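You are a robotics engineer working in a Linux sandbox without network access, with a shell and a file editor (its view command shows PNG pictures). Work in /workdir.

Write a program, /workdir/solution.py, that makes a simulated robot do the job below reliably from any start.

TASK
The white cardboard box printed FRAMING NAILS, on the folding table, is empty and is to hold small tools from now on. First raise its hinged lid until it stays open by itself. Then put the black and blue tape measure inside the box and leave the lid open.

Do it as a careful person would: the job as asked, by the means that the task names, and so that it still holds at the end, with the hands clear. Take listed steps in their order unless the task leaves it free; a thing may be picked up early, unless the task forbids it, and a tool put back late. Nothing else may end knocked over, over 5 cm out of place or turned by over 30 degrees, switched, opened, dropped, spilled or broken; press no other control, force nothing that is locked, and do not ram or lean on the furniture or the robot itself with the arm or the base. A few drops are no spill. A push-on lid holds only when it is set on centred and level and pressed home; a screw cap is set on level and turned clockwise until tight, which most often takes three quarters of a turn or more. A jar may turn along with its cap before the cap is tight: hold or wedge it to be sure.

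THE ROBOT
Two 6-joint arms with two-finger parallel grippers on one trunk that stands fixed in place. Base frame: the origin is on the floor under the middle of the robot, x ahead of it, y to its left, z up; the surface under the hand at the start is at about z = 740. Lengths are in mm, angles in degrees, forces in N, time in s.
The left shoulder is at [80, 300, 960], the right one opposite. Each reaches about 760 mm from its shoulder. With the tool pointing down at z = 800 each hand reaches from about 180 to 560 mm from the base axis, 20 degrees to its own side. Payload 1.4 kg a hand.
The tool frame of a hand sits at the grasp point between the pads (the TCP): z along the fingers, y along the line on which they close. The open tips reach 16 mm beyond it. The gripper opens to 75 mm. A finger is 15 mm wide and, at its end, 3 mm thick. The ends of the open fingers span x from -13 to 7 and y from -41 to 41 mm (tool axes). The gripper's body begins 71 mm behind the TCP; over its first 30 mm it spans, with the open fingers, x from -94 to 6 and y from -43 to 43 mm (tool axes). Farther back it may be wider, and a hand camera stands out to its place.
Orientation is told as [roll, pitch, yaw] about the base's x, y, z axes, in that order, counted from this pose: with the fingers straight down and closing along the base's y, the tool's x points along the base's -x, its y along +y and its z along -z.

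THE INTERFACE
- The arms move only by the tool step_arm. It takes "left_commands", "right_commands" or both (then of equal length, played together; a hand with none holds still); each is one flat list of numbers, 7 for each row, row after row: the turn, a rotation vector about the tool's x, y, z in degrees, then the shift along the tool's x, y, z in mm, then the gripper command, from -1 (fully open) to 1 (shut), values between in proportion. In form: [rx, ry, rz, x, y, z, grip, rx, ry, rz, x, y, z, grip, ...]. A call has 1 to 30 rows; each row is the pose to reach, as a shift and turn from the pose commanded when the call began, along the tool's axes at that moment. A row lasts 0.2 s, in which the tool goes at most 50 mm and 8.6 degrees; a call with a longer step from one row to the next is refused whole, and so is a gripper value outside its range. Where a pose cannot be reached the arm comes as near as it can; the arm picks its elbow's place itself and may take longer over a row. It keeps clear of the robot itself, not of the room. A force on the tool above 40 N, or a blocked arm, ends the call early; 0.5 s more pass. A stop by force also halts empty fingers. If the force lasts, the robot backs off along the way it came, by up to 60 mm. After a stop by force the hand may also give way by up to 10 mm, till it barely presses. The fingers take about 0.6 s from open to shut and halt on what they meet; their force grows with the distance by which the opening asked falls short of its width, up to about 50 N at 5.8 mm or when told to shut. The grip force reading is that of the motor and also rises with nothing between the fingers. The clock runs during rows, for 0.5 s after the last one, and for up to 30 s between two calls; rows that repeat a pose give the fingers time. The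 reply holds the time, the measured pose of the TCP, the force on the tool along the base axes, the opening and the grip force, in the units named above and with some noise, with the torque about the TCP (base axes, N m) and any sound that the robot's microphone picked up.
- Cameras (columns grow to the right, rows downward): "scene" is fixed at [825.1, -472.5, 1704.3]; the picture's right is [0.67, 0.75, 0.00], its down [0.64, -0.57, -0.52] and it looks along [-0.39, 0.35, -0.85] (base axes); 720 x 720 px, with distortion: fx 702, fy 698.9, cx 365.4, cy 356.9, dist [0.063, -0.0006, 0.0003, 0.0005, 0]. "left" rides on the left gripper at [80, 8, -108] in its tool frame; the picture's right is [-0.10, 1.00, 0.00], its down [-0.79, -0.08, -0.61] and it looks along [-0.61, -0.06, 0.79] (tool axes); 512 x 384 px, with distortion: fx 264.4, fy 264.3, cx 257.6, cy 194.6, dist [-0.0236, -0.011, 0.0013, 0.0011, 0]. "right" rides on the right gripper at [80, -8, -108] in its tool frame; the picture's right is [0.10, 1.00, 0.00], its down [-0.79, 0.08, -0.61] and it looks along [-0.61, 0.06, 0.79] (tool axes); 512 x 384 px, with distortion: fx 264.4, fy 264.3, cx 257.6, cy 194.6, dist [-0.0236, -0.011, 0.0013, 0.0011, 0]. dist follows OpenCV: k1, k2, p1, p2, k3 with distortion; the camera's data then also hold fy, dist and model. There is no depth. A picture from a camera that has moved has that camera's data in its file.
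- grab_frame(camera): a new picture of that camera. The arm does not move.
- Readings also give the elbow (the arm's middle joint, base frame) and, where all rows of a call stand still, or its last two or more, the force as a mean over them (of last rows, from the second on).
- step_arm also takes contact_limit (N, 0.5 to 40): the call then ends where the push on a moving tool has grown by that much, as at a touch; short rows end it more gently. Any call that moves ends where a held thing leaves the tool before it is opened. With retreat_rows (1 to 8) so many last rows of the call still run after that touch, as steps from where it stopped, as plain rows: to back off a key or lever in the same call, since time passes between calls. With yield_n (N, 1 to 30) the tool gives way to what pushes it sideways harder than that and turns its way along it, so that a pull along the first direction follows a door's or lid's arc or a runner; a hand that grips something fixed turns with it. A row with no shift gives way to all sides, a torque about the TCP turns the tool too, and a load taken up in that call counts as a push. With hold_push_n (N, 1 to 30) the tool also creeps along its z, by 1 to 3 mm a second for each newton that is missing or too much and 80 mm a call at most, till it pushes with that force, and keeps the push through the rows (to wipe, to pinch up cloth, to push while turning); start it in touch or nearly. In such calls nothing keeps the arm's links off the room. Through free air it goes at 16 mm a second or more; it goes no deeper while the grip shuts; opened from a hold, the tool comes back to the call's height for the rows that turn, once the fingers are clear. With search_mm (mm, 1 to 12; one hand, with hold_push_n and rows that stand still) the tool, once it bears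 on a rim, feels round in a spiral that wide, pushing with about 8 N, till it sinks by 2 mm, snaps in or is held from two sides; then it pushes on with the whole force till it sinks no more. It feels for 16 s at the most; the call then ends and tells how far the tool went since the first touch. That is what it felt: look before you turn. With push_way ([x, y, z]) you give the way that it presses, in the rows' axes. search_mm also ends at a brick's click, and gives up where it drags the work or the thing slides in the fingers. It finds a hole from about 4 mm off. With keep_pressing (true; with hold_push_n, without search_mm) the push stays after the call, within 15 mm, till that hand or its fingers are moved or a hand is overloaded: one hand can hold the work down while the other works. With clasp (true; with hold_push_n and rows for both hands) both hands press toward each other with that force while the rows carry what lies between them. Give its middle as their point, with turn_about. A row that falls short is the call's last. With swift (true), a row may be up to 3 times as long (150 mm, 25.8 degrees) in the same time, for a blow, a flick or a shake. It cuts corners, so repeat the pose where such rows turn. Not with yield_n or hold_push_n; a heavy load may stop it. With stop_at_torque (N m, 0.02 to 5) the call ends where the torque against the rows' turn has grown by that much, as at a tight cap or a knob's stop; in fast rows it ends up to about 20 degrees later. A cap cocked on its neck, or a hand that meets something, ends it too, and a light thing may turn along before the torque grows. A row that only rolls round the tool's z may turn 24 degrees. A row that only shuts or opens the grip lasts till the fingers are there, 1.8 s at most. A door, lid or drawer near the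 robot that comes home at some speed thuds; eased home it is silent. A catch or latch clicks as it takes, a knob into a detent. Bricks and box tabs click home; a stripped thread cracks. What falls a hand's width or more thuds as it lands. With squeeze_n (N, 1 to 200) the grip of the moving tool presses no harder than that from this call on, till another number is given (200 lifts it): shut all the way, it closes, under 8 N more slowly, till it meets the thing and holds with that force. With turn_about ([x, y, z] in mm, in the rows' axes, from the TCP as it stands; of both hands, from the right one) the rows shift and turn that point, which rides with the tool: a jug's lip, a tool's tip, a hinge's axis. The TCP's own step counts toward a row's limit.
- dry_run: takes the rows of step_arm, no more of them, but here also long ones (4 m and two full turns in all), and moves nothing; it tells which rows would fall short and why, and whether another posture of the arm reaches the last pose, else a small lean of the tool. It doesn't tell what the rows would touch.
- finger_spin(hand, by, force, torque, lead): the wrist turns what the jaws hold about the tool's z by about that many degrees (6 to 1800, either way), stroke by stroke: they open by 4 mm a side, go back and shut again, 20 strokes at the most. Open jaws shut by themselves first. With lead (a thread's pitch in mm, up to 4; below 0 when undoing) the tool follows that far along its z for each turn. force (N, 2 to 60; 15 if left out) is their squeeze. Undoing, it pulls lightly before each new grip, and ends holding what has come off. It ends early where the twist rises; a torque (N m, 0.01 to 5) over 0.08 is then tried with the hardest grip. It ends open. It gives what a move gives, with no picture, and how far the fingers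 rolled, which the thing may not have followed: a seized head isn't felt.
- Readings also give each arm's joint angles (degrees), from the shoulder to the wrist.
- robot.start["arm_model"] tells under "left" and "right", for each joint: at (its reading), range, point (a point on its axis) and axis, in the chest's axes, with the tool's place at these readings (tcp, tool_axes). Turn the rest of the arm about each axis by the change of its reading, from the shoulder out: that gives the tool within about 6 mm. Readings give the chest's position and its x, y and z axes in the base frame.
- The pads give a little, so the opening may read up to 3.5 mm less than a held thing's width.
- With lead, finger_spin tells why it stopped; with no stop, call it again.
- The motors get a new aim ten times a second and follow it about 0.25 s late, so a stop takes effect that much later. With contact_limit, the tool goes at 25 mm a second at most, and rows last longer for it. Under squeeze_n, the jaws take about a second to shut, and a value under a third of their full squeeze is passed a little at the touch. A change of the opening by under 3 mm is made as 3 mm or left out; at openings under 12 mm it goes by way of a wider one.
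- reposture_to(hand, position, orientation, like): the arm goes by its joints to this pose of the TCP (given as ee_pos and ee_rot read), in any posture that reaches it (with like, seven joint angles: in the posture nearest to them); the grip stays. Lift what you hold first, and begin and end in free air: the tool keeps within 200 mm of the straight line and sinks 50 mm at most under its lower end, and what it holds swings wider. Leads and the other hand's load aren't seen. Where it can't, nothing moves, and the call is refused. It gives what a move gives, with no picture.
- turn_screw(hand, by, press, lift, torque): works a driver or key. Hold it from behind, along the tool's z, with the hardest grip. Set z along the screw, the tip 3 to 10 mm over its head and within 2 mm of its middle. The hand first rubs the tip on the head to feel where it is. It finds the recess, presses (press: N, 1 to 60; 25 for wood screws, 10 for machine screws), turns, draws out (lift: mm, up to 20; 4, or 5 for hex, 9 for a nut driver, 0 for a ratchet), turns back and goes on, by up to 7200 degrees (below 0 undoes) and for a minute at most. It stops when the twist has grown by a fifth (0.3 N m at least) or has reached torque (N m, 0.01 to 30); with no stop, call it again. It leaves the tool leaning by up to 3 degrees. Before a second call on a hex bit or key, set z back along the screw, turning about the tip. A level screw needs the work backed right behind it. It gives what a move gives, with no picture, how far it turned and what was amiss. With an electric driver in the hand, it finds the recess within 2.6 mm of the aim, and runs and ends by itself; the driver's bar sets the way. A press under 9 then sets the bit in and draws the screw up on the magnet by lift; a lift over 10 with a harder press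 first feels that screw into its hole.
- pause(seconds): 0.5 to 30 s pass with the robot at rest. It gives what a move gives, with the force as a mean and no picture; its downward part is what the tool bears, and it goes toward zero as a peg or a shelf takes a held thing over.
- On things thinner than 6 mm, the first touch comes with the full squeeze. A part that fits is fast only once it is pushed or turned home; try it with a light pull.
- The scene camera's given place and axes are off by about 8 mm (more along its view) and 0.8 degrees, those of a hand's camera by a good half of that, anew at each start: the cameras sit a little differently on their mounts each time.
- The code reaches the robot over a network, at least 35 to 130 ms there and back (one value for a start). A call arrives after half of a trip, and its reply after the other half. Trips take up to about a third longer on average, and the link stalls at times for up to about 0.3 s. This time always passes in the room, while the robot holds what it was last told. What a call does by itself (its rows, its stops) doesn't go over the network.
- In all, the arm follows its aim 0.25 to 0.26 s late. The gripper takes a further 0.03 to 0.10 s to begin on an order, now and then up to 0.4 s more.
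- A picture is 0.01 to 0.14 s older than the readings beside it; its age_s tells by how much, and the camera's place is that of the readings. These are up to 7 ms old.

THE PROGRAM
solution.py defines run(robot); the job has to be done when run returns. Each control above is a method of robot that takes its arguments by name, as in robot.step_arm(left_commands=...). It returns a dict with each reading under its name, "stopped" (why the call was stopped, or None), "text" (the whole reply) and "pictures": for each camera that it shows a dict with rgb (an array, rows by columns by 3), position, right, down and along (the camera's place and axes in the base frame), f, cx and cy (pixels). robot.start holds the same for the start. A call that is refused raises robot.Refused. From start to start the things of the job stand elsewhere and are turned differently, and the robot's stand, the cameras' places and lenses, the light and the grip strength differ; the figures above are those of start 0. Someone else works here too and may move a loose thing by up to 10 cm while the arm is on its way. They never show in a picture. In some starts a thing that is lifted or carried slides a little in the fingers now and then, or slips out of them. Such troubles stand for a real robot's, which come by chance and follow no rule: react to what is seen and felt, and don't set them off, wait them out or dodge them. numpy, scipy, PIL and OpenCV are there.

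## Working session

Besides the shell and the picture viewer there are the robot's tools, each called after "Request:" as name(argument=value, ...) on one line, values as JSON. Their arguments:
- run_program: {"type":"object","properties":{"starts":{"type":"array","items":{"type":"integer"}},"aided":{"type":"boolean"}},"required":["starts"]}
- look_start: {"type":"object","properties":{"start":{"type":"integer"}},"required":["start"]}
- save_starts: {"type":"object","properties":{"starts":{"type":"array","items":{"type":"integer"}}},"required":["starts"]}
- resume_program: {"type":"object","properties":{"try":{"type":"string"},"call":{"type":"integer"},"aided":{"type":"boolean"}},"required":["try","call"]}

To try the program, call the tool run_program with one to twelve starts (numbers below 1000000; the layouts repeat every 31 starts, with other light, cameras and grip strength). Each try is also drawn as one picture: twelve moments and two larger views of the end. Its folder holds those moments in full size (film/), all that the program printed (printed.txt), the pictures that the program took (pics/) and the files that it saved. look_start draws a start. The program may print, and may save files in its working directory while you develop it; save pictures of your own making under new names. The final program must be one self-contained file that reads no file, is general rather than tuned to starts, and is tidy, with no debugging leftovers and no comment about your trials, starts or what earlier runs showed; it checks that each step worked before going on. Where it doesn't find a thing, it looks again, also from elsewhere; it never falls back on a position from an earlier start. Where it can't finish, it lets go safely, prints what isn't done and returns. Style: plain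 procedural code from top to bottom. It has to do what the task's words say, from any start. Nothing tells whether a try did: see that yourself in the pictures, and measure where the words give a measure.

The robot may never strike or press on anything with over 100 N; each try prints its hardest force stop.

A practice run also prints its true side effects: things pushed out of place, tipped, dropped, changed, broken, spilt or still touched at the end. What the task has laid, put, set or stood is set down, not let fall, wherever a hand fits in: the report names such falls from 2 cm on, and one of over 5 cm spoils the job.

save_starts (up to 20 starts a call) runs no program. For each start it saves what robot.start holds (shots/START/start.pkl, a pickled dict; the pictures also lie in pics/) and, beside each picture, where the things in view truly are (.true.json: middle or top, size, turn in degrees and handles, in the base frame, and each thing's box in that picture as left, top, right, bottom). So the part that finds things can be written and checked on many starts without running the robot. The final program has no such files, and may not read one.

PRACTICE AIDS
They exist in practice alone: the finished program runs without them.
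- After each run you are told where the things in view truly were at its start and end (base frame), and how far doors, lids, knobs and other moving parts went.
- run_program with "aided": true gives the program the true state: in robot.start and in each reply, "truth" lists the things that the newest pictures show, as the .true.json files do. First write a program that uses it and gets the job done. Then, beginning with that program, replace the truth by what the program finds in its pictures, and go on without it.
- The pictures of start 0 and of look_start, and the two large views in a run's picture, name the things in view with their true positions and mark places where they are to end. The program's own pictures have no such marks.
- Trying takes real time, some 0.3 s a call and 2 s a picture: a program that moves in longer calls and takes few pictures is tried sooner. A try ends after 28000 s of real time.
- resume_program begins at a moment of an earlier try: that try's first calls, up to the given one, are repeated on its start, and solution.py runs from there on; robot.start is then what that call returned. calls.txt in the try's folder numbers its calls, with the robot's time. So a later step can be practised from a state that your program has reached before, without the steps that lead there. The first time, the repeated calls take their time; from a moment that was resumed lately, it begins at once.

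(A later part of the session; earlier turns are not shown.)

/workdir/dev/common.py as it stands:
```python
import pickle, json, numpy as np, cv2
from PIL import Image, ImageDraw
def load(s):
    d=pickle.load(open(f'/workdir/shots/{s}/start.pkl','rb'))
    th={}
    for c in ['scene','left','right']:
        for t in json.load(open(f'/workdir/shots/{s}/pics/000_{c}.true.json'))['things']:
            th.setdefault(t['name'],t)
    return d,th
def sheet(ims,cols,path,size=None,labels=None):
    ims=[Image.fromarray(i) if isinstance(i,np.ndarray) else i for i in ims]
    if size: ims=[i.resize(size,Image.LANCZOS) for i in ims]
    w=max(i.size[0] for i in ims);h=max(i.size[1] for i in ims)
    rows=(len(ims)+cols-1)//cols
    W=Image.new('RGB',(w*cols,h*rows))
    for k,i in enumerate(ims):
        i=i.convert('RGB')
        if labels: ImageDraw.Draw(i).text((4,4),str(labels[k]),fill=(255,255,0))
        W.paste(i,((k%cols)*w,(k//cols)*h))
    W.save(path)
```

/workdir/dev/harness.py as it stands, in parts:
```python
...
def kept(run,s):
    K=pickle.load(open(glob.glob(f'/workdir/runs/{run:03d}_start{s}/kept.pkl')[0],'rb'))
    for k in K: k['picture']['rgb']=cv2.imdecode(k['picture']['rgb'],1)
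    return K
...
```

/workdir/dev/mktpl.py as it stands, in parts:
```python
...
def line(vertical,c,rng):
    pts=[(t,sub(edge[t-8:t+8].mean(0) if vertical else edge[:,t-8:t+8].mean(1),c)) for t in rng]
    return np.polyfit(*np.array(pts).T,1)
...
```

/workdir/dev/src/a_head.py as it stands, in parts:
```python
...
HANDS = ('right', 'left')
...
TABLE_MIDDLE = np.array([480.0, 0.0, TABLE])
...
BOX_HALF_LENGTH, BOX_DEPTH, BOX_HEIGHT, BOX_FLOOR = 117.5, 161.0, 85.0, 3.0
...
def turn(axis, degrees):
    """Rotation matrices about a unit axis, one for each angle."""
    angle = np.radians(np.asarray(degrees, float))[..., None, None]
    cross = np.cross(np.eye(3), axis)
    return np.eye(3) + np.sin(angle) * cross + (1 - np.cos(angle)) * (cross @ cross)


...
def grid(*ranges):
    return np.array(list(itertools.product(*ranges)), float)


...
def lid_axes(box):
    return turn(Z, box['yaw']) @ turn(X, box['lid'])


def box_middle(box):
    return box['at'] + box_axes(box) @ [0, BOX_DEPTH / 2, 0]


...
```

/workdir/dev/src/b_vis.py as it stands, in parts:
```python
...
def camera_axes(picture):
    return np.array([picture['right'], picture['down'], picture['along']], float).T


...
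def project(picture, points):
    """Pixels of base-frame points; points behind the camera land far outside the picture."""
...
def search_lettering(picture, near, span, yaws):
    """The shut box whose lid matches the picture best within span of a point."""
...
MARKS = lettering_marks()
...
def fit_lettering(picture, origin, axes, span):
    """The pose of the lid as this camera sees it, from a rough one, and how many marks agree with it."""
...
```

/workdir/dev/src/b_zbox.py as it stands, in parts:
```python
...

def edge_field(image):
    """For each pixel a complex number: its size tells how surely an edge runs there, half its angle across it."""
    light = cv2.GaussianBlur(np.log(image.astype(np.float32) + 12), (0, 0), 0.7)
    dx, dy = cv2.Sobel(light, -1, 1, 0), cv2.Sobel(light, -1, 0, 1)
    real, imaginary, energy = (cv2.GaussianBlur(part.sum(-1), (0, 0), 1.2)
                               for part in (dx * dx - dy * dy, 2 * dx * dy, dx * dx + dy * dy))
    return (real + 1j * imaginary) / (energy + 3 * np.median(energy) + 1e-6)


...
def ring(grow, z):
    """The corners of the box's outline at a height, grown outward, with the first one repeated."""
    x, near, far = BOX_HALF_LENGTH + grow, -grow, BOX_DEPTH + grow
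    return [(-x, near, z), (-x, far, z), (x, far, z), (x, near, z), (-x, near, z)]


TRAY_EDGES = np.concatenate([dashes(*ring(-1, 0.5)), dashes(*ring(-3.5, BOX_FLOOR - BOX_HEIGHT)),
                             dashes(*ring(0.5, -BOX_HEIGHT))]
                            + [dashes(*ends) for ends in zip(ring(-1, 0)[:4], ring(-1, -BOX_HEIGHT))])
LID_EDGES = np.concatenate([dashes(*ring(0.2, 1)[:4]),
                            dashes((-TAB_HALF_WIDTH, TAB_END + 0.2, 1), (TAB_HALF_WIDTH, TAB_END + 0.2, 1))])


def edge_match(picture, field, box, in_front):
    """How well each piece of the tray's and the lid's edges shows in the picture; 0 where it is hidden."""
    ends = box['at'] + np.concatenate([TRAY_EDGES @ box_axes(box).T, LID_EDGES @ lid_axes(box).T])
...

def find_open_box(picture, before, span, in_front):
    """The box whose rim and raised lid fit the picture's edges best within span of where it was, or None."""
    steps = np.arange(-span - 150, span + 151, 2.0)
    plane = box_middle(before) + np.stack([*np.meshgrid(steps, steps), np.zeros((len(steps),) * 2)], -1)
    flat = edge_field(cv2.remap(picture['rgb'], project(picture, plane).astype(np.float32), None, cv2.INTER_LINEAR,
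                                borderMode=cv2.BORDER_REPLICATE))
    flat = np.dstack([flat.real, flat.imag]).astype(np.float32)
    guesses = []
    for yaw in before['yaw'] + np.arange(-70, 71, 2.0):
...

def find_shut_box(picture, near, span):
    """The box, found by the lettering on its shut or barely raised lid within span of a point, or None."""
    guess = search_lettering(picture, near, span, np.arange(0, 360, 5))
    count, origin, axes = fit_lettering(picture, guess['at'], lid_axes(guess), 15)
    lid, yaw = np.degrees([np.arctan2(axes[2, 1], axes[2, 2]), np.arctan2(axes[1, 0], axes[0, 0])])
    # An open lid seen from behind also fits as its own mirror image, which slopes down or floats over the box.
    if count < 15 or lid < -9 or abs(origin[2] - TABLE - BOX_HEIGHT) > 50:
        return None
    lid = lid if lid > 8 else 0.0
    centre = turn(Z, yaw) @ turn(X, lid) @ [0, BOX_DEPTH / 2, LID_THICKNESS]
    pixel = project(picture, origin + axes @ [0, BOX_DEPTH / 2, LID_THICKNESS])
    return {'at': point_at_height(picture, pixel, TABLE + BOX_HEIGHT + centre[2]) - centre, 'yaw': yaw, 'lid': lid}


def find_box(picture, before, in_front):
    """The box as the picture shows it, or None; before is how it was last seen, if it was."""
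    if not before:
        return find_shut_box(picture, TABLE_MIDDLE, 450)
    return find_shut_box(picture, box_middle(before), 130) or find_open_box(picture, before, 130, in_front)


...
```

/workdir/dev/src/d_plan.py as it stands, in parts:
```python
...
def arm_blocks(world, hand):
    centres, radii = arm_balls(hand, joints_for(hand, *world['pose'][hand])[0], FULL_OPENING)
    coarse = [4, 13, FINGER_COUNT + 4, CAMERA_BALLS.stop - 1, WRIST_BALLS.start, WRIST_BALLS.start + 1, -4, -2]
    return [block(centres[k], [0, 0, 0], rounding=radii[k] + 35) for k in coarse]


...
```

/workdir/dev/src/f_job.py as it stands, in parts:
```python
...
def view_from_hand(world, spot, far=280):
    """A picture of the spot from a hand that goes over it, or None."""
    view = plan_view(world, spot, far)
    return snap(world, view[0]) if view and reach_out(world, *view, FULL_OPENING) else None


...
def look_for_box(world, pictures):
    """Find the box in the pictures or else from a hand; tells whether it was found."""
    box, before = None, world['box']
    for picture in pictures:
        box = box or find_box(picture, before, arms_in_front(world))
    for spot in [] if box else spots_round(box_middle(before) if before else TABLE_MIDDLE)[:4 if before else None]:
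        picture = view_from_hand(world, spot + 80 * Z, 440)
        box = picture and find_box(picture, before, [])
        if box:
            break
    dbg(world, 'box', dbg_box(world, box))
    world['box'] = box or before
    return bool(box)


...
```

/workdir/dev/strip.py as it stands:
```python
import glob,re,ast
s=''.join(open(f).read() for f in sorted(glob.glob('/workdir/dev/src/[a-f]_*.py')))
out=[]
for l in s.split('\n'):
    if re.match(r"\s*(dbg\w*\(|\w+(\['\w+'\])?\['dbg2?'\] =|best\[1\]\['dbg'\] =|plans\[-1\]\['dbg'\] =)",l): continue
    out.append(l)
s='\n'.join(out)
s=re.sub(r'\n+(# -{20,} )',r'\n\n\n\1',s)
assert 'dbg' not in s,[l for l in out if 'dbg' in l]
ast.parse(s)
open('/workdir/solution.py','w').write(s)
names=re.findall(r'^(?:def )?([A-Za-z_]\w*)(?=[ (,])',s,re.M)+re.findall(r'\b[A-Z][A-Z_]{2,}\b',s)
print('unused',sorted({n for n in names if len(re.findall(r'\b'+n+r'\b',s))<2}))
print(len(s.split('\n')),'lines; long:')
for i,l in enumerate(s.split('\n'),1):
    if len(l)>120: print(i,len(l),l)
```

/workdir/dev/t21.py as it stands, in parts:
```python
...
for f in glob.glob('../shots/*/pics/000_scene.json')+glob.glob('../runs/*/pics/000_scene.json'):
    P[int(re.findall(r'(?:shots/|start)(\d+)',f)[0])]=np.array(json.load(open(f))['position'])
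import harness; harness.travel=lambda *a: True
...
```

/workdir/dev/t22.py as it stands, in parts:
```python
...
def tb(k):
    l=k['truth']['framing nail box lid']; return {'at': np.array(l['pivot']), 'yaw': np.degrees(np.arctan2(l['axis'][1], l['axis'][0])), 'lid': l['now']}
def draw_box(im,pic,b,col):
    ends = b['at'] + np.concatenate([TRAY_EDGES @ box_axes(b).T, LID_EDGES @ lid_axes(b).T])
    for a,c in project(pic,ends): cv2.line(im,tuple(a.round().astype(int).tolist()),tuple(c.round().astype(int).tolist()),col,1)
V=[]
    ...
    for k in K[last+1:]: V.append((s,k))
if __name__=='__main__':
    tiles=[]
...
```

View /workdir/dev/z.png

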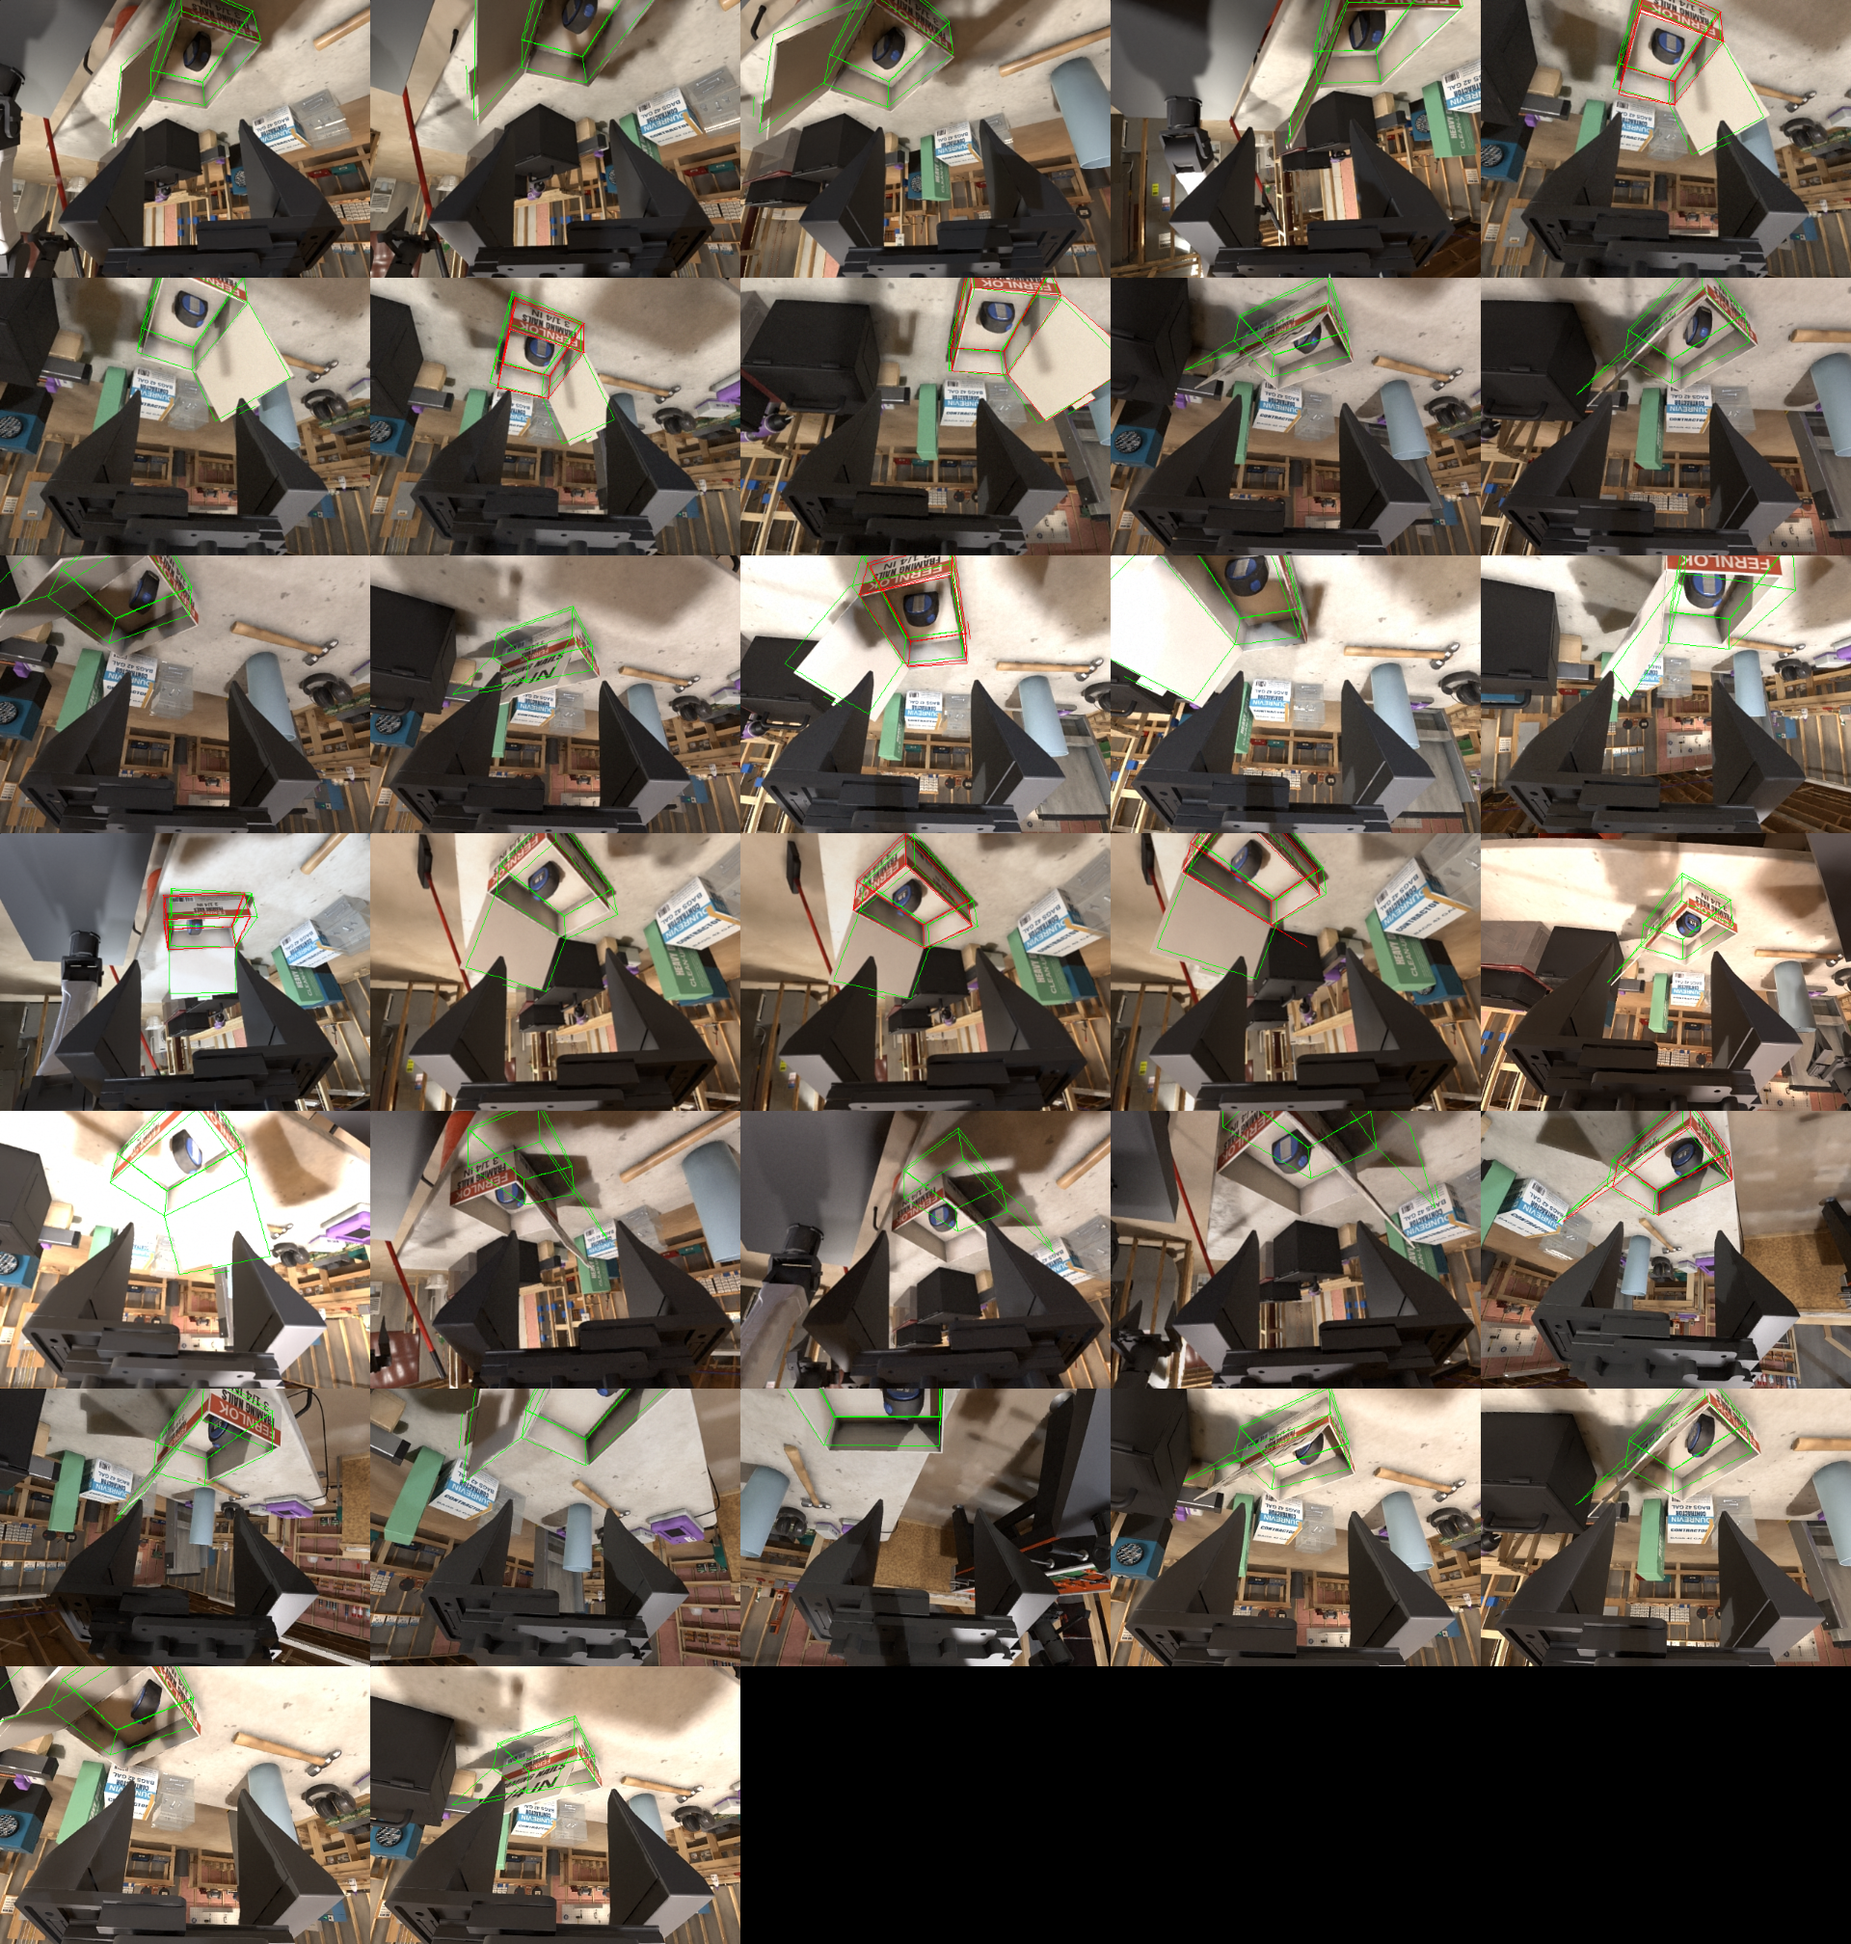

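```bash
cd /workdir/dev && cp -r src src_bak5 && python - <<'EOF'
s=open('src/b_zbox.py').read()
a=s.index('def find_open_box'); b=s.index('def find_shut_box')
new='''def leaned(picture, lean):
    """The picture with its camera turned a little about the base's x and y."""
    swing = turn(X, lean[0]) @ turn(Y, lean[1])
    return dict(picture, **{name: swing @ picture[name] for name in ('right', 'down', 'along')})


def rim_guesses(picture, before, span):
    """The few places (x, y, yaw) within span of where the box was at which its rim fits the picture's edges best."""
    steps = np.arange(-span - 150, span + 151, 2.0)
    plane = box_middle(before) + np.stack([*np.meshgrid(steps, steps), np.zeros((len(steps),) * 2)], -1)
    flat = edge_field(cv2.remap(picture['rgb'], project(picture, plane).astype(np.float32), None, cv2.INTER_LINEAR,
                                borderMode=cv2.BORDER_REPLICATE))
    flat = np.dstack([flat.real, flat.imag]).astype(np.float32)
    guesses = []
    for yaw in before['yaw'] + np.arange(-70, 71, 2.0):
        rim = np.zeros((151, 151, 2), np.float32)
        corners = ((np.array(ring(-1, 0)) - [0, BOX_DEPTH / 2, 0]) @ turn(Z, yaw).T)[:, :2] / 2 + 75
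        for a, b in zip(corners, corners[1:]):
            across = -np.exp(2j * np.angle((b - a) @ [1, 1j]))
            cv2.line(rim, a.round().astype(int).tolist(), b.round().astype(int).tolist(), (across.real, across.imag))
        _, score, _, (column, row) = cv2.minMaxLoc(cv2.matchTemplate(flat, rim, cv2.TM_CCORR))
        guesses.append((score / np.count_nonzero(rim.any(-1)), *plane[row + 75, column + 75, :2], yaw))
    return [guess[1:] for guess in sorted(guesses)[-4:]]


def find_open_box(picture, before, span, in_front):
    """The box whose rim and raised lid fit the picture's edges best within span of where it was, or None."""
    field = edge_field(picture['rgb'])

    def box_at(values):
        middle = np.array([values[0], values[1], before['at'][2]])
        return {'at': middle - turn(Z, values[2]) @ [0, BOX_DEPTH / 2, 0], 'yaw': values[2], 'lid': max(values[3], 12)}

    def misfit(values):
        return -edge_match(picture, field, box_at(values), in_front).sum()

    def refined(places):
        start = min(([*place, lid] for place in places for lid in np.arange(12, 130, 2.0)), key=misfit)
        simplex = start + np.vstack([np.zeros(4), np.diag([2, 2, 1, 1.5])])
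        options = {'initial_simplex': simplex, 'xatol': 0.2, 'fatol': 1}
        return minimize(misfit, start, method='Nelder-Mead', options=options)

    stayed, moved = refined([[*box_middle(before)[:2], before['yaw']]]), refined(rim_guesses(picture, before, span))
    box = box_at((moved if moved.fun < stayed.fun - 12 else stayed).x)
    match = edge_match(picture, field, box, in_front)
    box['dbg'] = (match[:len(TRAY_EDGES)].sum(), match[len(TRAY_EDGES):].sum())
    return box


'''
open('src/b_zbox.py','w').write(s[:a]+new+s[b:])
EOF
cat > t23.py <<'EOF'
from t22 import *
import multiprocessing as mp
cv2.setNumThreads(1)
def job(i):
    s,k=V[i]; pic=k['picture']; t=tb(k); t0=time.time()
    R=[(sum(b['dbg']),lean,b) for lean in grid(range(-6,7,3),range(-6,7,3)) for b in [find_open_box(leaned(pic,lean),k['box'],130,[])]]
    sc,lean,b=max(R,key=lambda r:r[0])
    return (s,k['camera'],'true lid %.0f'%t['lid'],lean,(box_middle(b)-box_middle(t)).round(),round((b['yaw']-t['yaw']+180)%360-180),round(b['lid']),np.round(b.get('dbg',0)),'%.1fs'%(time.time()-t0))
with mp.Pool(2) as p:
    for r in p.imap(job,range(len(V))): print(*r,flush=True)
EOF
OMP_NUM_THREADS=1 python t23.py
```

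```text
204 left true lid 119 [3. 0.] [ 5. 16.  0.] 1 120 [29. 19.] 16.8s
204 left true lid 119 [0. 0.] [13. -9.  0.] 2 121 [24. 23.] 16.9s
204 left true lid 119 [0. 3.] [-9.  3.  0.] 2 115 [30. 24.] 17.0s
204 left true lid 119 [3. 0.] [-1. 12.  0.] 0 116 [29.  5.] 17.5s
206 right true lid 118 [-3. -3.] [23. -5.  0.] 4 13 [40.  7.] 16.6s
206 right true lid 118 [-3. -3.] [ 22. -13.   0.] 3 12 [27.  7.] 16.8s
206 right true lid 118 [0. 0.] [ 7. 16.  0.] 4 120 [33. 11.] 17.0s
206 right true lid 118 [0. 0.] [-4.  1.  0.] 3 121 [36. 17.] 17.5s
209 right true lid 120 [0. 3.] [-2. 15. -0.] 5 124 [31.  9.] 16.9s
209 right true lid 120 [3. 3.] [-8. 36. -0.] 4 122 [35. 20.] 17.1s
209 right true lid 120 [0. 3.] [-1. 26. -0.] 4 119 [32.  8.] 16.6s
209 right true lid 120 [0. 3.] [-6. 24. -0.] 4 79 [32. -5.] 16.9s
46 right true lid 118 [6. 0.] [14. 42.  0.] 2 13 [51.  4.] 17.5s
46 right true lid 118 [3. 0.] [20. 34.  0.] -1 122 [37. 11.] 17.2s
46 right true lid 118 [6. 3.] [-6.  0.  0.] 0 99 [19. -4.] 17.2s
46 left true lid 118 [ 3. -3.] [7. 8. 0.] 3 119 [65. 21.] 18.2s
47 left true lid 120 [ 0. -3.] [ 20. -17.  -0.] -1 47 [49. 10.] 16.5s
47 left true lid 120 [0. 0.] [ -9. -14.  -0.] 0 114 [69.  9.] 16.5s
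47 left true lid 120 [0. 0.] [ -3. -16.  -0.] 0 46 [56. 10.] 16.4s
47 right true lid 120 [-3.  0.] [-5. -4. -0.] 0 119 [33. 17.] 16.6s
5 right true lid 117 [3. 0.] [-5. 14.  0.] 2 38 [ 23. -12.] 16.6s
5 left true lid 117 [6. 6.] [-30. -50.   0.] -2 125 [33.  9.] 16.9s
5 left true lid 117 [6. 6.] [-33. -39.   0.] 0 122 [53.  6.] 17.0s
5 left true lid 117 [ 6. -3.] [ 11. -48.   0.] -4 113 [13. 20.] 16.5s
52 right true lid 119 [0. 0.] [-3. 14.  0.] 0 121 [34. 18.] 16.6s
52 right true lid 119 [-3. -3.] [6. 2. 0.] 2 121 [7. 2.] 16.4s
52 right true lid 119 [-3. -3.] [30. -9.  0.] -1 121 [20.  9.] 16.1s
52 right true lid 119 [0. 0.] [ 2. 12.  0.] 0 113 [49.  0.] 16.0s
54 right true lid 121 [0. 3.] [-3. 17.  0.] 6 124 [40. 12.] 16.5s
54 right true lid 121 [3. 3.] [-8. 36.  0.] 4 123 [48. 18.] 16.1s
54 right true lid 121 [0. 3.] [ 0. 25.  0.] 4 121 [38.  6.] 15.7s
54 right true lid 121 [0. 3.] [-6. 24.  0.] 4 120 [22.  9.] 16.3s
```

```bash
cd /workdir/dev && cat > t24.py <<'EOF'
from t22 import *
import multiprocessing as mp
cv2.setNumThreads(1)
def edge_field2(image, blur=1):
    light = cv2.GaussianBlur(np.log(image.astype(np.float32) + 12), (0, 0), 0.7*blur)
    dx, dy = cv2.Sobel(light, -1, 1, 0), cv2.Sobel(light, -1, 0, 1)
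    real, imaginary, energy = (cv2.GaussianBlur(part.sum(-1), (0, 0), 1.2*blur)
                               for part in (dx * dx - dy * dy, 2 * dx * dy, dx * dx + dy * dy))
    return (real + 1j * imaginary) / (energy + 3 * np.median(energy) + 1e-6)
def hand_fit(picture,before):
    eye,middle=picture['position'],box_middle(before)
    def view(v):
        aim=Rotation.from_rotvec(v[:3],degrees=True).as_matrix()
        orbit=Rotation.from_rotvec([v[3],v[4],0],degrees=True).as_matrix()
        return dict(picture,position=middle+orbit@(eye-middle)*(1+v[5]/100),**{n:orbit@aim@picture[n] for n in ('right','down','along')})
    def misfit(v,field): return -edge_match(view(v),field,dict(before,lid=max(v[6],12)),[]).sum()+(np.square(v[3:6]).sum())/12
    coarse,fine=edge_field2(picture['rgb'],2.5),edge_field2(picture['rgb'])
    tries=[np.r_[camera_axes(picture)@a,0,0,0,before['lid']] for a in grid(np.arange(-12,12.1,1.5),np.arange(-12,12.1,1.5),(-6,-3,0,3,6))]
    tries.sort(key=lambda v:misfit(v,coarse))
    out=[]
    for v in tries[:8]:
        for field,size in ((coarse,1.5),(fine,0.6)):
            v=min((np.r_[v[:6],lid] for lid in range(12,130,2)),key=lambda v:misfit(v,field))
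            r=minimize(misfit,v,args=(field,),method='Nelder-Mead',options={'initial_simplex':v+np.vstack([np.zeros(7),size*np.diag([1,1,1,2,2,2,2])]),'xatol':0.2,'fatol':0.5}); v=r.x
        out.append((r.fun,v))
    f,v=min(out,key=lambda o:o[0])
    b=dict(before,lid=max(v[6],12)); m=edge_match(view(v),fine,b,[])
    return v,view(v),b,m[:len(TRAY_EDGES)].sum(),m[len(TRAY_EDGES):].sum()
def job(i):
    s,k=V[i]; pic=k['picture']; t=tb(k); t0=time.time()
    v,p,b,a,c=hand_fit(pic,k['box'])
    im=pic['rgb'][...,::-1].copy(); draw_box(im,p,b,(0,0,255))
    return cv2.resize(im,(384,288)),(s,k['camera'],'true lid %.0f'%t['lid'],v.round(),round(a),round(c),'%.1fs'%(time.time()-t0))
if __name__=='__main__':
  tiles=[]
  with mp.Pool(2) as p:
    for im,r in p.imap(job,range(len(V))): print(*r,flush=True); tiles.append(im)
  while len(tiles)%5: tiles.append(0*tiles[0])
  cv2.imwrite('z.png',np.vstack([np.hstack(tiles[i:i+5]) for i in range(0,len(tiles),5)]))
EOF
OMP_NUM_THREADS=1 python t24.py
```

```text
204 left true lid 119 [  1.   1.  -2.  -0.   1.   1. 118.] 40 26 4.0s
204 left true lid 119 [  1.   1.  -2.  -1.   1.   1. 118.] 24 24 3.9s
204 left true lid 119 [  1.   1.  -2.  -0.   1.   1. 118.] 47 28 3.6s
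204 left true lid 119 [  2.   0.  -2.   0.  -1.   1. 122.] 41 11 3.5s
206 right true lid 118 [  3.   2.  -4.  -2.  -1.   0. 118.] 39 12 3.8s
206 right true lid 118 [  2.   2.  -3.  -0.  -1.  -0. 116.] 31 12 3.6s
206 right true lid 118 [  4.   2.  -4.  -3.  -0.   1. 117.] 42 12 3.6s
206 right true lid 118 [  2.   1.  -2.  -0.   0.  -1. 118.] 43 17 3.9s
209 right true lid 120 [  0.   3.  -4.   1.   1.   2. 119.] 32 12 3.4s
209 right true lid 120 [ -1.   2.  -3.   3.   2.   2. 119.] 40 22 3.8s
209 right true lid 120 [ -2.   3.  -4.   1.   1.   1. 118.] 35 9 3.2s
209 right true lid 120 [ 0.  3. -4.  0.  1.  1. 80.] 34 -4 4.1s
46 right true lid 118 [-1.  2. -0.  4. -0.  4. 15.] 54 5 3.5s
46 right true lid 118 [ -0.   2.  -3.  -1.   0.   2. 118.] 40 14 3.6s
46 right true lid 118 [  6.   3.   1.   1.   1.  -1. 100.] 26 -4 3.6s
46 left true lid 118 [  5.  -5.  -3.  -1.   2.   1. 118.] 67 21 4.2s
47 left true lid 120 [  2.  -2.   0.  -0.   0.   1. 118.] 67 11 3.7s
47 left true lid 120 [  3.  -2.  -0.  -1.   1.   1. 118.] 79 11 4.9s
47 left true lid 120 [ 2. -1. -0.  1.  0.  3. 49.] 60 12 3.9s
47 right true lid 120 [ -2.   1.  -1.  -1.  -1.   1. 120.] 37 18 4.3s
5 right true lid 117 [ 14. -18.  23.   0.   0.  -0.  12.] 0 0 3.5s
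5 left true lid 117 [ 13.  -1.   3.  -5.   5.   2. 120.] 41 9 4.1s
5 left true lid 117 [ 12.  -0.   2.  -1.   4.   3. 113.] 63 9 3.9s
5 left true lid 117 [-15.   2.  -6.   1.   0.   0.  25.] 0 9 3.7s
52 right true lid 119 [ -3.  -0.  -1.  -0.   1.   3. 117.] 38 18 3.6s
52 right true lid 119 [ -3.  -2.  -1.   1.  -0.   2. 117.] 10 5 3.5s
52 right true lid 119 [-3. -0.  1.  2. -0. -2. 98.] 22 -1 3.4s
52 right true lid 119 [ -3.   1.  -0.   5.  -2.   3. 119.] 54 0 3.4s
54 right true lid 121 [  1.   4.  -5.   1.  -0.   2. 122.] 40 14 3.4s
54 right true lid 121 [ -0.   2.  -4.   2.   1.   1. 121.] 53 20 3.8s
54 right true lid 121 [  8. -11.  15.   2.   1.  -1.  64.] 0 -1 3.0s
54 right true lid 121 [ 1.  4. -4.  0.  0.  2. 78.] 39 -6 3.4s
```

```bash
cd /workdir/dev && cp src_bak5/b_zbox.py src/b_zbox.py && python - <<'EOF'
s=open('src/b_zbox.py').read()
s=s.replace('''def edge_field(image):
    """For each pixel a complex number: its size tells how surely an edge runs there, half its angle across it."""
    light = cv2.GaussianBlur(np.log(image.astype(np.float32) + 12), (0, 0), 0.7)
    dx, dy = cv2.Sobel(light, -1, 1, 0), cv2.Sobel(light, -1, 0, 1)
    real, imaginary, energy = (cv2.GaussianBlur(part.sum(-1), (0, 0), 1.2)
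''','''def edge_field(image, blur=1.0):
    """For each pixel a complex number: its size tells how surely an edge runs there, half its angle across it."""
    light = cv2.GaussianBlur(np.log(image.astype(np.float32) + 12), (0, 0), 0.7 * blur)
    dx, dy = cv2.Sobel(light, -1, 1, 0), cv2.Sobel(light, -1, 0, 1)
    real, imaginary, energy = (cv2.GaussianBlur(part.sum(-1), (0, 0), 1.2 * blur)
''')
a=s.index('def find_open_box'); b=s.index('def find_shut_box')
new='''def best_fit(misfit, starts, steps):
    """The least misfit near the best of the starts, sought in steps of about the given sizes, and its values."""
    start = np.array(min(starts, key=misfit))
    options = {'initial_simplex': np.vstack([start, start + np.diag(steps)]), 'xatol': 0.2, 'fatol': 1}
    result = minimize(misfit, start, method='Nelder-Mead', options=options)
    return result.fun, result.x


def shows_box(match):
    """Whether enough of both the tray's and the lid's edges was found."""
    return match[:len(TRAY_EDGES)].sum() > 25 and match[len(TRAY_EDGES):].sum() > 7


def rim_guesses(picture, before, span):
    """The few places (x, y, yaw) within span of where the box was at which its rim fits the picture's edges best."""
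    steps = np.arange(-span - 150, span + 151, 2.0)
    plane = box_middle(before) + np.stack([*np.meshgrid(steps, steps), np.zeros((len(steps),) * 2)], -1)
    flat = edge_field(cv2.remap(picture['rgb'], project(picture, plane).astype(np.float32), None, cv2.INTER_LINEAR,
                                borderMode=cv2.BORDER_REPLICATE))
    flat = np.dstack([flat.real, flat.imag]).astype(np.float32)
    guesses = []
    for yaw in before['yaw'] + np.arange(-70, 71, 2.0):
        rim = np.zeros((151, 151, 2), np.float32)
        corners = ((np.array(ring(-1, 0)) - [0, BOX_DEPTH / 2, 0]) @ turn(Z, yaw).T)[:, :2] / 2 + 75
        for a, b in zip(corners, corners[1:]):
            across = -np.exp(2j * np.angle((b - a) @ [1, 1j]))
            cv2.line(rim, a.round().astype(int).tolist(), b.round().astype(int).tolist(), (across.real, across.imag))
        _, score, _, (column, row) = cv2.minMaxLoc(cv2.matchTemplate(flat, rim, cv2.TM_CCORR))
        guesses.append((score / np.count_nonzero(rim.any(-1)), *plane[row + 75, column + 75, :2], yaw))
    return [guess[1:] for guess in sorted(guesses)[-4:]]


def find_open_box(picture, before, span, in_front):
    """The box whose rim and raised lid fit the picture's edges best within span of where it was, or None."""
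    field = edge_field(picture['rgb'])

    def box_at(values):
        x, y, yaw, lid = values
        return {'at': [x, y, before['at'][2]] - turn(Z, yaw) @ [0, BOX_DEPTH / 2, 0], 'yaw': yaw,
                'lid': max(lid, min(before['lid'], LID_AJAR))}

    def refined(places):
        return best_fit(lambda values: -edge_match(picture, field, box_at(values), in_front).sum(),
                        [[*place, lid] for place in places for lid in LID_ANGLES], [2, 2, 1, 1.5])

    stayed, moved = refined([[*box_middle(before)[:2], before['yaw']]]), refined(rim_guesses(picture, before, span))
    box = box_at(moved[1] if moved[0] < stayed[0] - 12 else stayed[1])
    box['dbg'] = [part.sum() for part in np.split(edge_match(picture, field, box, in_front), [len(TRAY_EDGES)])]
    return box if shows_box(edge_match(picture, field, box, in_front)) else None


def read_open_box_from_hand(picture, before):
    """The box with the angle of its lid if a hand's camera, which is aimed only roughly, shows it where it was."""
    middle, coarse, fine = box_middle(before), edge_field(picture['rgb'], 2.5), edge_field(picture['rgb'])

    def match(values, field):
        aim, orbit = Rotation.from_rotvec([values[:3], [*values[3:5], 0]], degrees=True).as_matrix()
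        view = dict(picture, position=middle + orbit @ (picture['position'] - middle) * (1 + values[5] / 100),
                    **{name: orbit @ aim @ picture[name] for name in ('right', 'down', 'along')})
        return edge_match(view, field, dict(before, lid=max(values[6], LID_AJAR)), [])

    def misfit(field):
        return lambda v: (v[3:6] ** 2).sum() / 12 + min(abs(v[6] - before['lid']) / 6, 10) - match(v, field).sum()

    def refined(start, field, step):
        return best_fit(misfit(field), [np.r_[start[:6], lid] for lid in LID_ANGLES], step * np.r_[1, 1, 1, 2, 2, 2, 2])

    aims = grid(np.arange(-9, 10, 1.5), np.arange(-9, 10, 1.5), range(-6, 7, 3)) @ camera_axes(picture).T
    starts = sorted((np.r_[aim, 0, 0, 0, before['lid']] for aim in aims), key=misfit(coarse))[:8]
    _, best = min((refined(refined(start, coarse, 1.5)[1], fine, 0.6) for start in starts), key=lambda fit: fit[0])
    before = dict(before, dbg=[*best[:3], *(part.sum() for part in np.split(match(best, fine), [len(TRAY_EDGES)]))])
    return dict(before, lid=best[6]) if shows_box(match(best, fine)) and np.linalg.norm(best[:3]) < 10 else None


'''
s=s[:a]+new+s[b:]
s=s.replace('''TAB_END + 0.2, 1))])
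''','''TAB_END + 0.2, 1))])
# A lid that is lower than this cannot be told from the rim by its edges.
LID_AJAR = 12.0
LID_ANGLES = np.arange(8, 130, 2.0)
''')
open('src/b_zbox.py','w').write(s)
s=open('src/f_job.py').read()
s=s.replace('''        picture = view_from_hand(world, spot + 80 * Z, 440)
        box = picture and find_box(picture, before, [])
''','''        picture = view_from_hand(world, spot + 20 * Z, 480)
        box = picture and (find_shut_box(picture, spot, 300) or before and read_open_box_from_hand(picture, before))
''')
open('src/f_job.py','w').write(s)
s=open('strip.py').read()
s=s.replace('''r"\\s*(dbg\\w*\\(|''','''r"\\s*(dbg\\w*\\(|before = dict\\(before, dbg=|''')
open('strip.py','w').write(s)
EOF
cat > t25.py <<'EOF'
from t22 import *
import multiprocessing as mp
cv2.setNumThreads(1)
def job(i):
    s,k=V[i]; pic=k['picture']; t=tb(k); t0=time.time()
    b=find_shut_box(pic,box_middle(k['box']),300) or read_open_box_from_hand(pic,k['box'])
    c=read_open_box_from_hand(pic,dict(k['box'],lid=50))
    return (s,k['camera'],'true lid %.0f'%t['lid'],b and (round(b['lid']),np.round(b.get('dbg',0))),'| believed 50:',c and round(c['lid']),'%.1fs'%(time.time()-t0))
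with mp.Pool(2) as p:
    for r in p.imap(job,range(len(V))): print(*r,flush=True)
EOF
OMP_NUM_THREADS=1 python t25.py; grep -n "dbg" strip.py
```

```text
204 left true lid 119 (119, array([ 1.,  1., -2., 40., 26.])) | believed 50: None 6.9s
204 left true lid 119 None | believed 50: None 6.8s
204 left true lid 119 (117, array([ 1.,  1., -2., 47., 28.])) | believed 50: None 6.7s
204 left true lid 119 (120, array([ 1.,  0., -1., 42., 11.])) | believed 50: None 6.7s
206 right true lid 118 (117, array([ 2.,  2., -3., 41., 12.])) | believed 50: 117 6.9s
206 right true lid 118 (118, array([ 3.,  2., -3., 31., 12.])) | believed 50: None 6.7s
206 right true lid 118 (116, array([ 3.,  2., -4., 41., 14.])) | believed 50: 115 6.6s
206 right true lid 118 (117, array([ 3.,  1., -3., 43., 17.])) | believed 50: 119 7.3s
209 right true lid 120 (124, array([ 2.,  4., -5., 31., 15.])) | believed 50: None 6.6s
209 right true lid 120 (119, array([-1.,  2., -3., 41., 22.])) | believed 50: 119 7.0s
209 right true lid 120 (0, np.int64(0)) | believed 50: None 3.8s
209 right true lid 120 None | believed 50: None 7.3s
46 right true lid 118 (120, array([ 1.,  2., -2., 47., 11.])) | believed 50: 12 7.0s
46 right true lid 118 (115, array([-0.,  2., -2., 41., 13.])) | believed 50: 50 6.5s
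46 right true lid 118 None | believed 50: None 6.8s
46 left true lid 118 (118, array([ 4., -4., -3., 67., 20.])) | believed 50: 124 7.8s
47 left true lid 120 (119, array([ 3., -2., -0., 68., 11.])) | believed 50: 49 7.0s
47 left true lid 120 (119, array([ 3., -2., -1., 79., 11.])) | believed 50: None 7.5s
47 left true lid 120 None | believed 50: 48 6.8s
47 right true lid 120 (120, array([-2.,  0., -0., 37., 18.])) | believed 50: 119 7.3s
5 right true lid 117 None | believed 50: None 7.2s
5 left true lid 117 None | believed 50: None 6.4s
5 left true lid 117 None | believed 50: None 7.3s
5 left true lid 117 None | believed 50: None 6.4s
52 right true lid 119 (117, array([-3., -0., -1., 38., 18.])) | believed 50: None 6.4s
52 right true lid 119 None | believed 50: None 6.3s
52 right true lid 119 None | believed 50: None 6.4s
52 right true lid 119 None | believed 50: None 6.4s
54 right true lid 121 (124, array([ 2.,  4., -6., 42., 16.])) | believed 50: 120 6.8s
54 right true lid 121 (121, array([ 0.,  2., -4., 53., 21.])) | believed 50: 120 7.1s
54 right true lid 121 (120, array([-1.,  3., -5., 42.,  7.])) | believed 50: None 6.6s
54 right true lid 121 (121, array([ 1.,  4., -4., 26., 11.])) | believed 50: None 6.7s
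5:    if re.match(r"\s*(dbg\w*\(|before = dict\(before, dbg=|\w+(\['\w+'\])?\['dbg2?'\] =|best\[1\]\['dbg'\] =|plans\[-1\]\['dbg'\] =)",l): continue
9:assert 'dbg' not in s,[l for l in out if 'dbg' in l]
```

```bash
cd /workdir/dev && cat > t26.py <<'EOF'
from t22 import *
for i,(s,k) in enumerate(V):
    pic=k['picture']
    g=search_lettering(pic,box_middle(k['box']),300,np.arange(0,360,5))
    c,o,a=fit_lettering(pic,g['at'],lid_axes(g),15)
    if c>5: print(i,s,c,o.round(),'lid',np.degrees(np.arctan2(a[2,1],a[2,2])).round(),'side',np.degrees(np.arcsin(a[2,0])).round(),'yaw',np.degrees(np.arctan2(a[1,0],a[0,0])).round(),k['box']['at'].round(),round(k['box']['yaw']))
EOF
python t26.py; cat t8.py | head -40; ls ../runs/*/kept.pkl | wc -l
```

```text
4 206 7 [ 380. -214.  801.] lid 7.0 side -5.0 yaw -77.0 [ 537. -111.  825.] 180
10 209 17 [775. -82. 829.] lid -5.0 side -3.0 yaw -81.0 [ 537. -198.  825.] -38
from harness import *
import sys
run,s=int(sys.argv[1]),int(sys.argv[2]); K=kept(run,s); idx=[int(a) for a in sys.argv[3:]]
for i,k in enumerate(K[:25]): print(i,k['camera'],k['time'],end=' | ')
ims=[]
for i in idx:
    k=K[i]; im=k['picture']['rgb'][...,::-1].copy(); t=k['truth'].get('tape measure')
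    if t: draw_tape(im,k['picture'],{'at':np.array(t['centre']),'axes':turn(Z,t['yaw'])},(0,0,255))
    ims.append(cv2.resize(im,(768,576)))
if ims:
    while len(ims)%2: ims.append(ims[0]*0)
    cv2.imwrite('z.png',np.vstack([np.hstack(ims[i:i+2]) for i in range(0,len(ims),2)]))
74
```

```bash
cd /workdir/dev && cat > t27.py <<'EOF'
from harness import *
import multiprocessing as mp,re
cv2.setNumThreads(1)
def tb(k):
    l=k['truth'].get('framing nail box lid')
    return l and {'at': np.array(l['pivot']), 'yaw': np.degrees(np.arctan2(l['axis'][1], l['axis'][0])), 'lid': l['now']}
def job(f):
    run,s=map(int,re.findall(r'(\d+)_start(\d+)',f)[0]); out=[]
    for i,k in enumerate(kept(run,s)):
        t=tb(k)
        if k['camera']!='scene' or not t: continue
        pic=k['picture']
        if not k['box']: g=search_lettering(pic,TABLE_MIDDLE,450,np.arange(0,360,5))
        else: g=search_lettering(pic,box_middle(k['box']),130,np.arange(0,360,5))
        c,o,a=fit_lettering(pic,g['at'],lid_axes(g),15)
        r=None
        if t['lid']>20 and k['box']:
            b=find_open_box(pic,k['box'],130,[x for h in HANDS for x in arm_blocks({'pose':pic['poses']},h)]) if 'poses' in pic else 0
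            r=b and (round(b['lid']-t['lid']),round(np.linalg.norm(box_middle(b)-box_middle(t))))
        out.append((run,s,i,k['box'] is None,round(t['lid']),c,r))
    return out
with mp.Pool(2) as p: R=[x for o in p.imap(job,sorted(glob.glob('/workdir/runs/01[5679]*/kept.pkl'))) for x in o]
pickle.dump(R,open('t27.pkl','wb'))
print('marks',len(MARKS))
print('first',sorted(r[5] for r in R if r[3]))
print('shut later',sorted(r[5] for r in R if not r[3] and r[4]<5))
print('open',sorted(r[5] for r in R if r[4]>20 and r[5]>0))
O=[r for r in R if r[4]>20]
print(len(O),'None',[r[:3] for r in O if r[6] is None],'bad',[r for r in O if r[6] and (abs(r[6][0])>6 or r[6][1]>35)])
EOF
OMP_NUM_THREADS=1 python t27.py
```

```text
marks 84
first [61, 84, 84, 84, 84, 84, 84, 84, 84, 84, 84, 84, 84, 84, 84, 84, 84, 84, 84, 84, 84, 84, 84, 84, 84, 84, 84, 84, 84, 84, 84, 84, 84, 84, 84, 84, 84, 84, 84, 84, 84, 84, 84, 84]
shut later [30, 35, 35, 38, 55, 56, 56, 68, 77, 79, 79, 80, 80, 82, 84, 84, 84, 84, 84, 84, 84, 84, 84, 84, 84, 84, 84, 84, 84, 84, 84, 84, 84, 84, 84, 84, 84, 84, 84, 84, 84, 84, 84, 84, 84, 84, 84, 84, 84, 84, 84, 84, 84, 84, 84, 84, 84, 84, 84, 84, 84, 84, 84, 84, 84, 84, 84, 84, 84, 84, 84, 84, 84, 84, 84, 84, 84, 84, 84, 84, 84, 84, 84, 84, 84, 84, 84, 84, 84, 84, 84, 84, 84, 84, 84, 84, 84, 84, 84, 84, 84, 84, 84, 84, 84, 84, 84, 84, 84, 84]
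open [13, 14, 30, 50, 57]
159 None [(15, 52, 11), (15, 54, 16), (15, 65, 11), (16, 115, 11), (16, 82, 11), (19, 5, 11), (19, 52, 11), (19, 54, 16)] bad [(15, 50, 11, False, 120, 0, (8, 7)), (16, 72, 11, False, 120, 0, (-88, 1)), (16, 85, 8, False, 121, 0, (11, 6)), (16, 85, 11, False, 121, 0, (10, 6)), (16, 85, 13, False, 121, 0, (11, 6)), (16, 85, 16, False, 121, 0, (9, 6)), (16, 85, 18, False, 121, 0, (10, 5)), (17, 102, 11, False, 119, 0, (9, 5)), (17, 102, 13, False, 119, 0, (10, 5)), (17, 102, 16, False, 119, 0, (-54, 4)), (17, 102, 18, False, 119, 0, (12, 4)), (17, 95, 14, False, 118, 0, (8, 6)), (17, 95, 18, False, 118, 0, (8, 5)), (17, 95, 20, False, 118, 0, (8, 6))]
```

```bash
cd /workdir/dev && python - <<'EOF'
s=open('src/b_zbox.py').read()
s=s.replace("count < 15 or lid < -9","count < 25 or lid < -9")
s=s.replace('''def rim_guesses(''','''def lid_surprise(lid, before):
    """The evidence that is needed to believe in a lid's angle that is not the expected one."""
    return min(abs(lid - before['lid']) / 6, 10)


def rim_guesses(''')
s=s.replace('''    def refined(places):
        return best_fit(lambda values: -edge_match(picture, field, box_at(values), in_front).sum(),
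                        [[*place, lid] for place in places for lid in LID_ANGLES], [2, 2, 1, 1.5])
''','''    def misfit(values):
        return lid_surprise(values[3], before) - edge_match(picture, field, box_at(values), in_front).sum()

    def refined(places):
        return best_fit(misfit, [[*place, lid] for place in places for lid in LID_ANGLES], [2, 2, 1, 1.5])
''')
s=s.replace("return lambda v: (v[3:6] ** 2).sum() / 12 + min(abs(v[6] - before['lid']) / 6, 10) - match(v, field).sum()","return lambda values: (values[3:6] ** 2).sum() / 12 + lid_surprise(values[6], before) - match(values, field).sum()")
open('src/b_zbox.py','w').write(s)
EOF
OMP_NUM_THREADS=1 python t27.py | tail -1; cat ../runs/017_start102/log.txt | cut -c1-150 | grep -v down
```

```text
159 None [(15, 52, 11), (15, 54, 16), (15, 65, 11), (16, 115, 11), (16, 72, 11), (16, 82, 11), (17, 102, 16), (19, 5, 11), (19, 52, 11), (19, 54, 16)] bad [(16, 85, 8, False, 121, 0, (10, 6)), (16, 85, 11, False, 121, 0, (11, 6)), (16, 85, 13, False, 121, 0, (11, 6)), (16, 85, 16, False, 121, 0, (11, 6)), (16, 85, 18, False, 121, 0, (11, 5)), (17, 102, 11, False, 119, 0, (9, 5)), (17, 102, 13, False, 119, 0, (9, 5)), (17, 102, 18, False, 119, 0, (10, 4)), (17, 95, 14, False, 118, 0, (8, 6)), (17, 95, 18, False, 118, 0, (8, 5)), (17, 95, 20, False, 118, 0, (8, 6))]
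  0.0 box err [ 3. 17.] 0 lid 0 [84] | lid -0 shift [0. 0. 0.] 0 | tape [367.0, -102.0, 773.0] -143.0 1
  0.0 tape err [ 0. 15.  1.] 3 w30 score 1.13
  0.0 FAKE box [-70. -24.   0.]
  0.0 right lid plan 3.0 [ 0.8 16.4 26.3 23.   0.8]
  0.0 right lettering 63 off [62.  6. -2.] skew 1.5
  0.0 stay err [ 3. 17.] 0 lid 0 [82]
  0.0 box err [ 3. 17.] 0 lid 0 [84]
  0.0 tape err [ 1. 15.  1.] 3 w30 score 1.13
  0.0 right lid plan 3.4 [ 0.3 31.7 17.1 29.2  1.1]
  0.0 right lettering 71 off [ -5. -17.   0.] skew 1.7
  0.0 stay err [ 3. 17.] 0 lid 0 [68]
  0.0 stay err [-1.  1.] 0 lid 0 [84]
  0.0 box err [1. 5.] 1 lid 128 [127.  32.] | lid 119 shift [ 2. -2.  0.] -1
  0.0 tape err [-4. -2.  1.] 3 w30 score 1.12
  0.0 FAKE tape [-5. 96.  0.]
  0.0 right take 1.2 heading 40 tilt 15 lean 0 inside True
  0.0 tape None
  0.0 box err [1. 5.] 1 lid 129 [128.  32.]
  0.0 tape err [-4. -2.  1.] 3 w30 score 1.15
  0.0 right take 4.4 heading 40 tilt 8 lean 0 inside True
  0.0 tape err [-7.  3. 12.] 0 w30 score 1.34
  0.0 tape err [-7.  3. 11.] -2 w30 score 1.39
 86.4 right gripped 31.8 err [-1.7 -1.5 -1.9] | tape [366.0, -100.0, 773.0] -143.0 1
 89.0 right put 1.1 inside True open 31.8 | tape [361.0, -103.0, 810.0] -143.0 1
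 89.0 stay err [0. 4.] 0 lid 66 [92. 12.] | tape [514.0, -309.0, 883.0] 151.0 0
105.3 right let go | tape [517.0, -311.0, 776.0] 151.0 1
105.3 tape err [-6.  0. 11.] -1 w30 score 1.38
105.3 box err [1. 4.] 1 lid 131 [124.  32.]
105.3 end None
```

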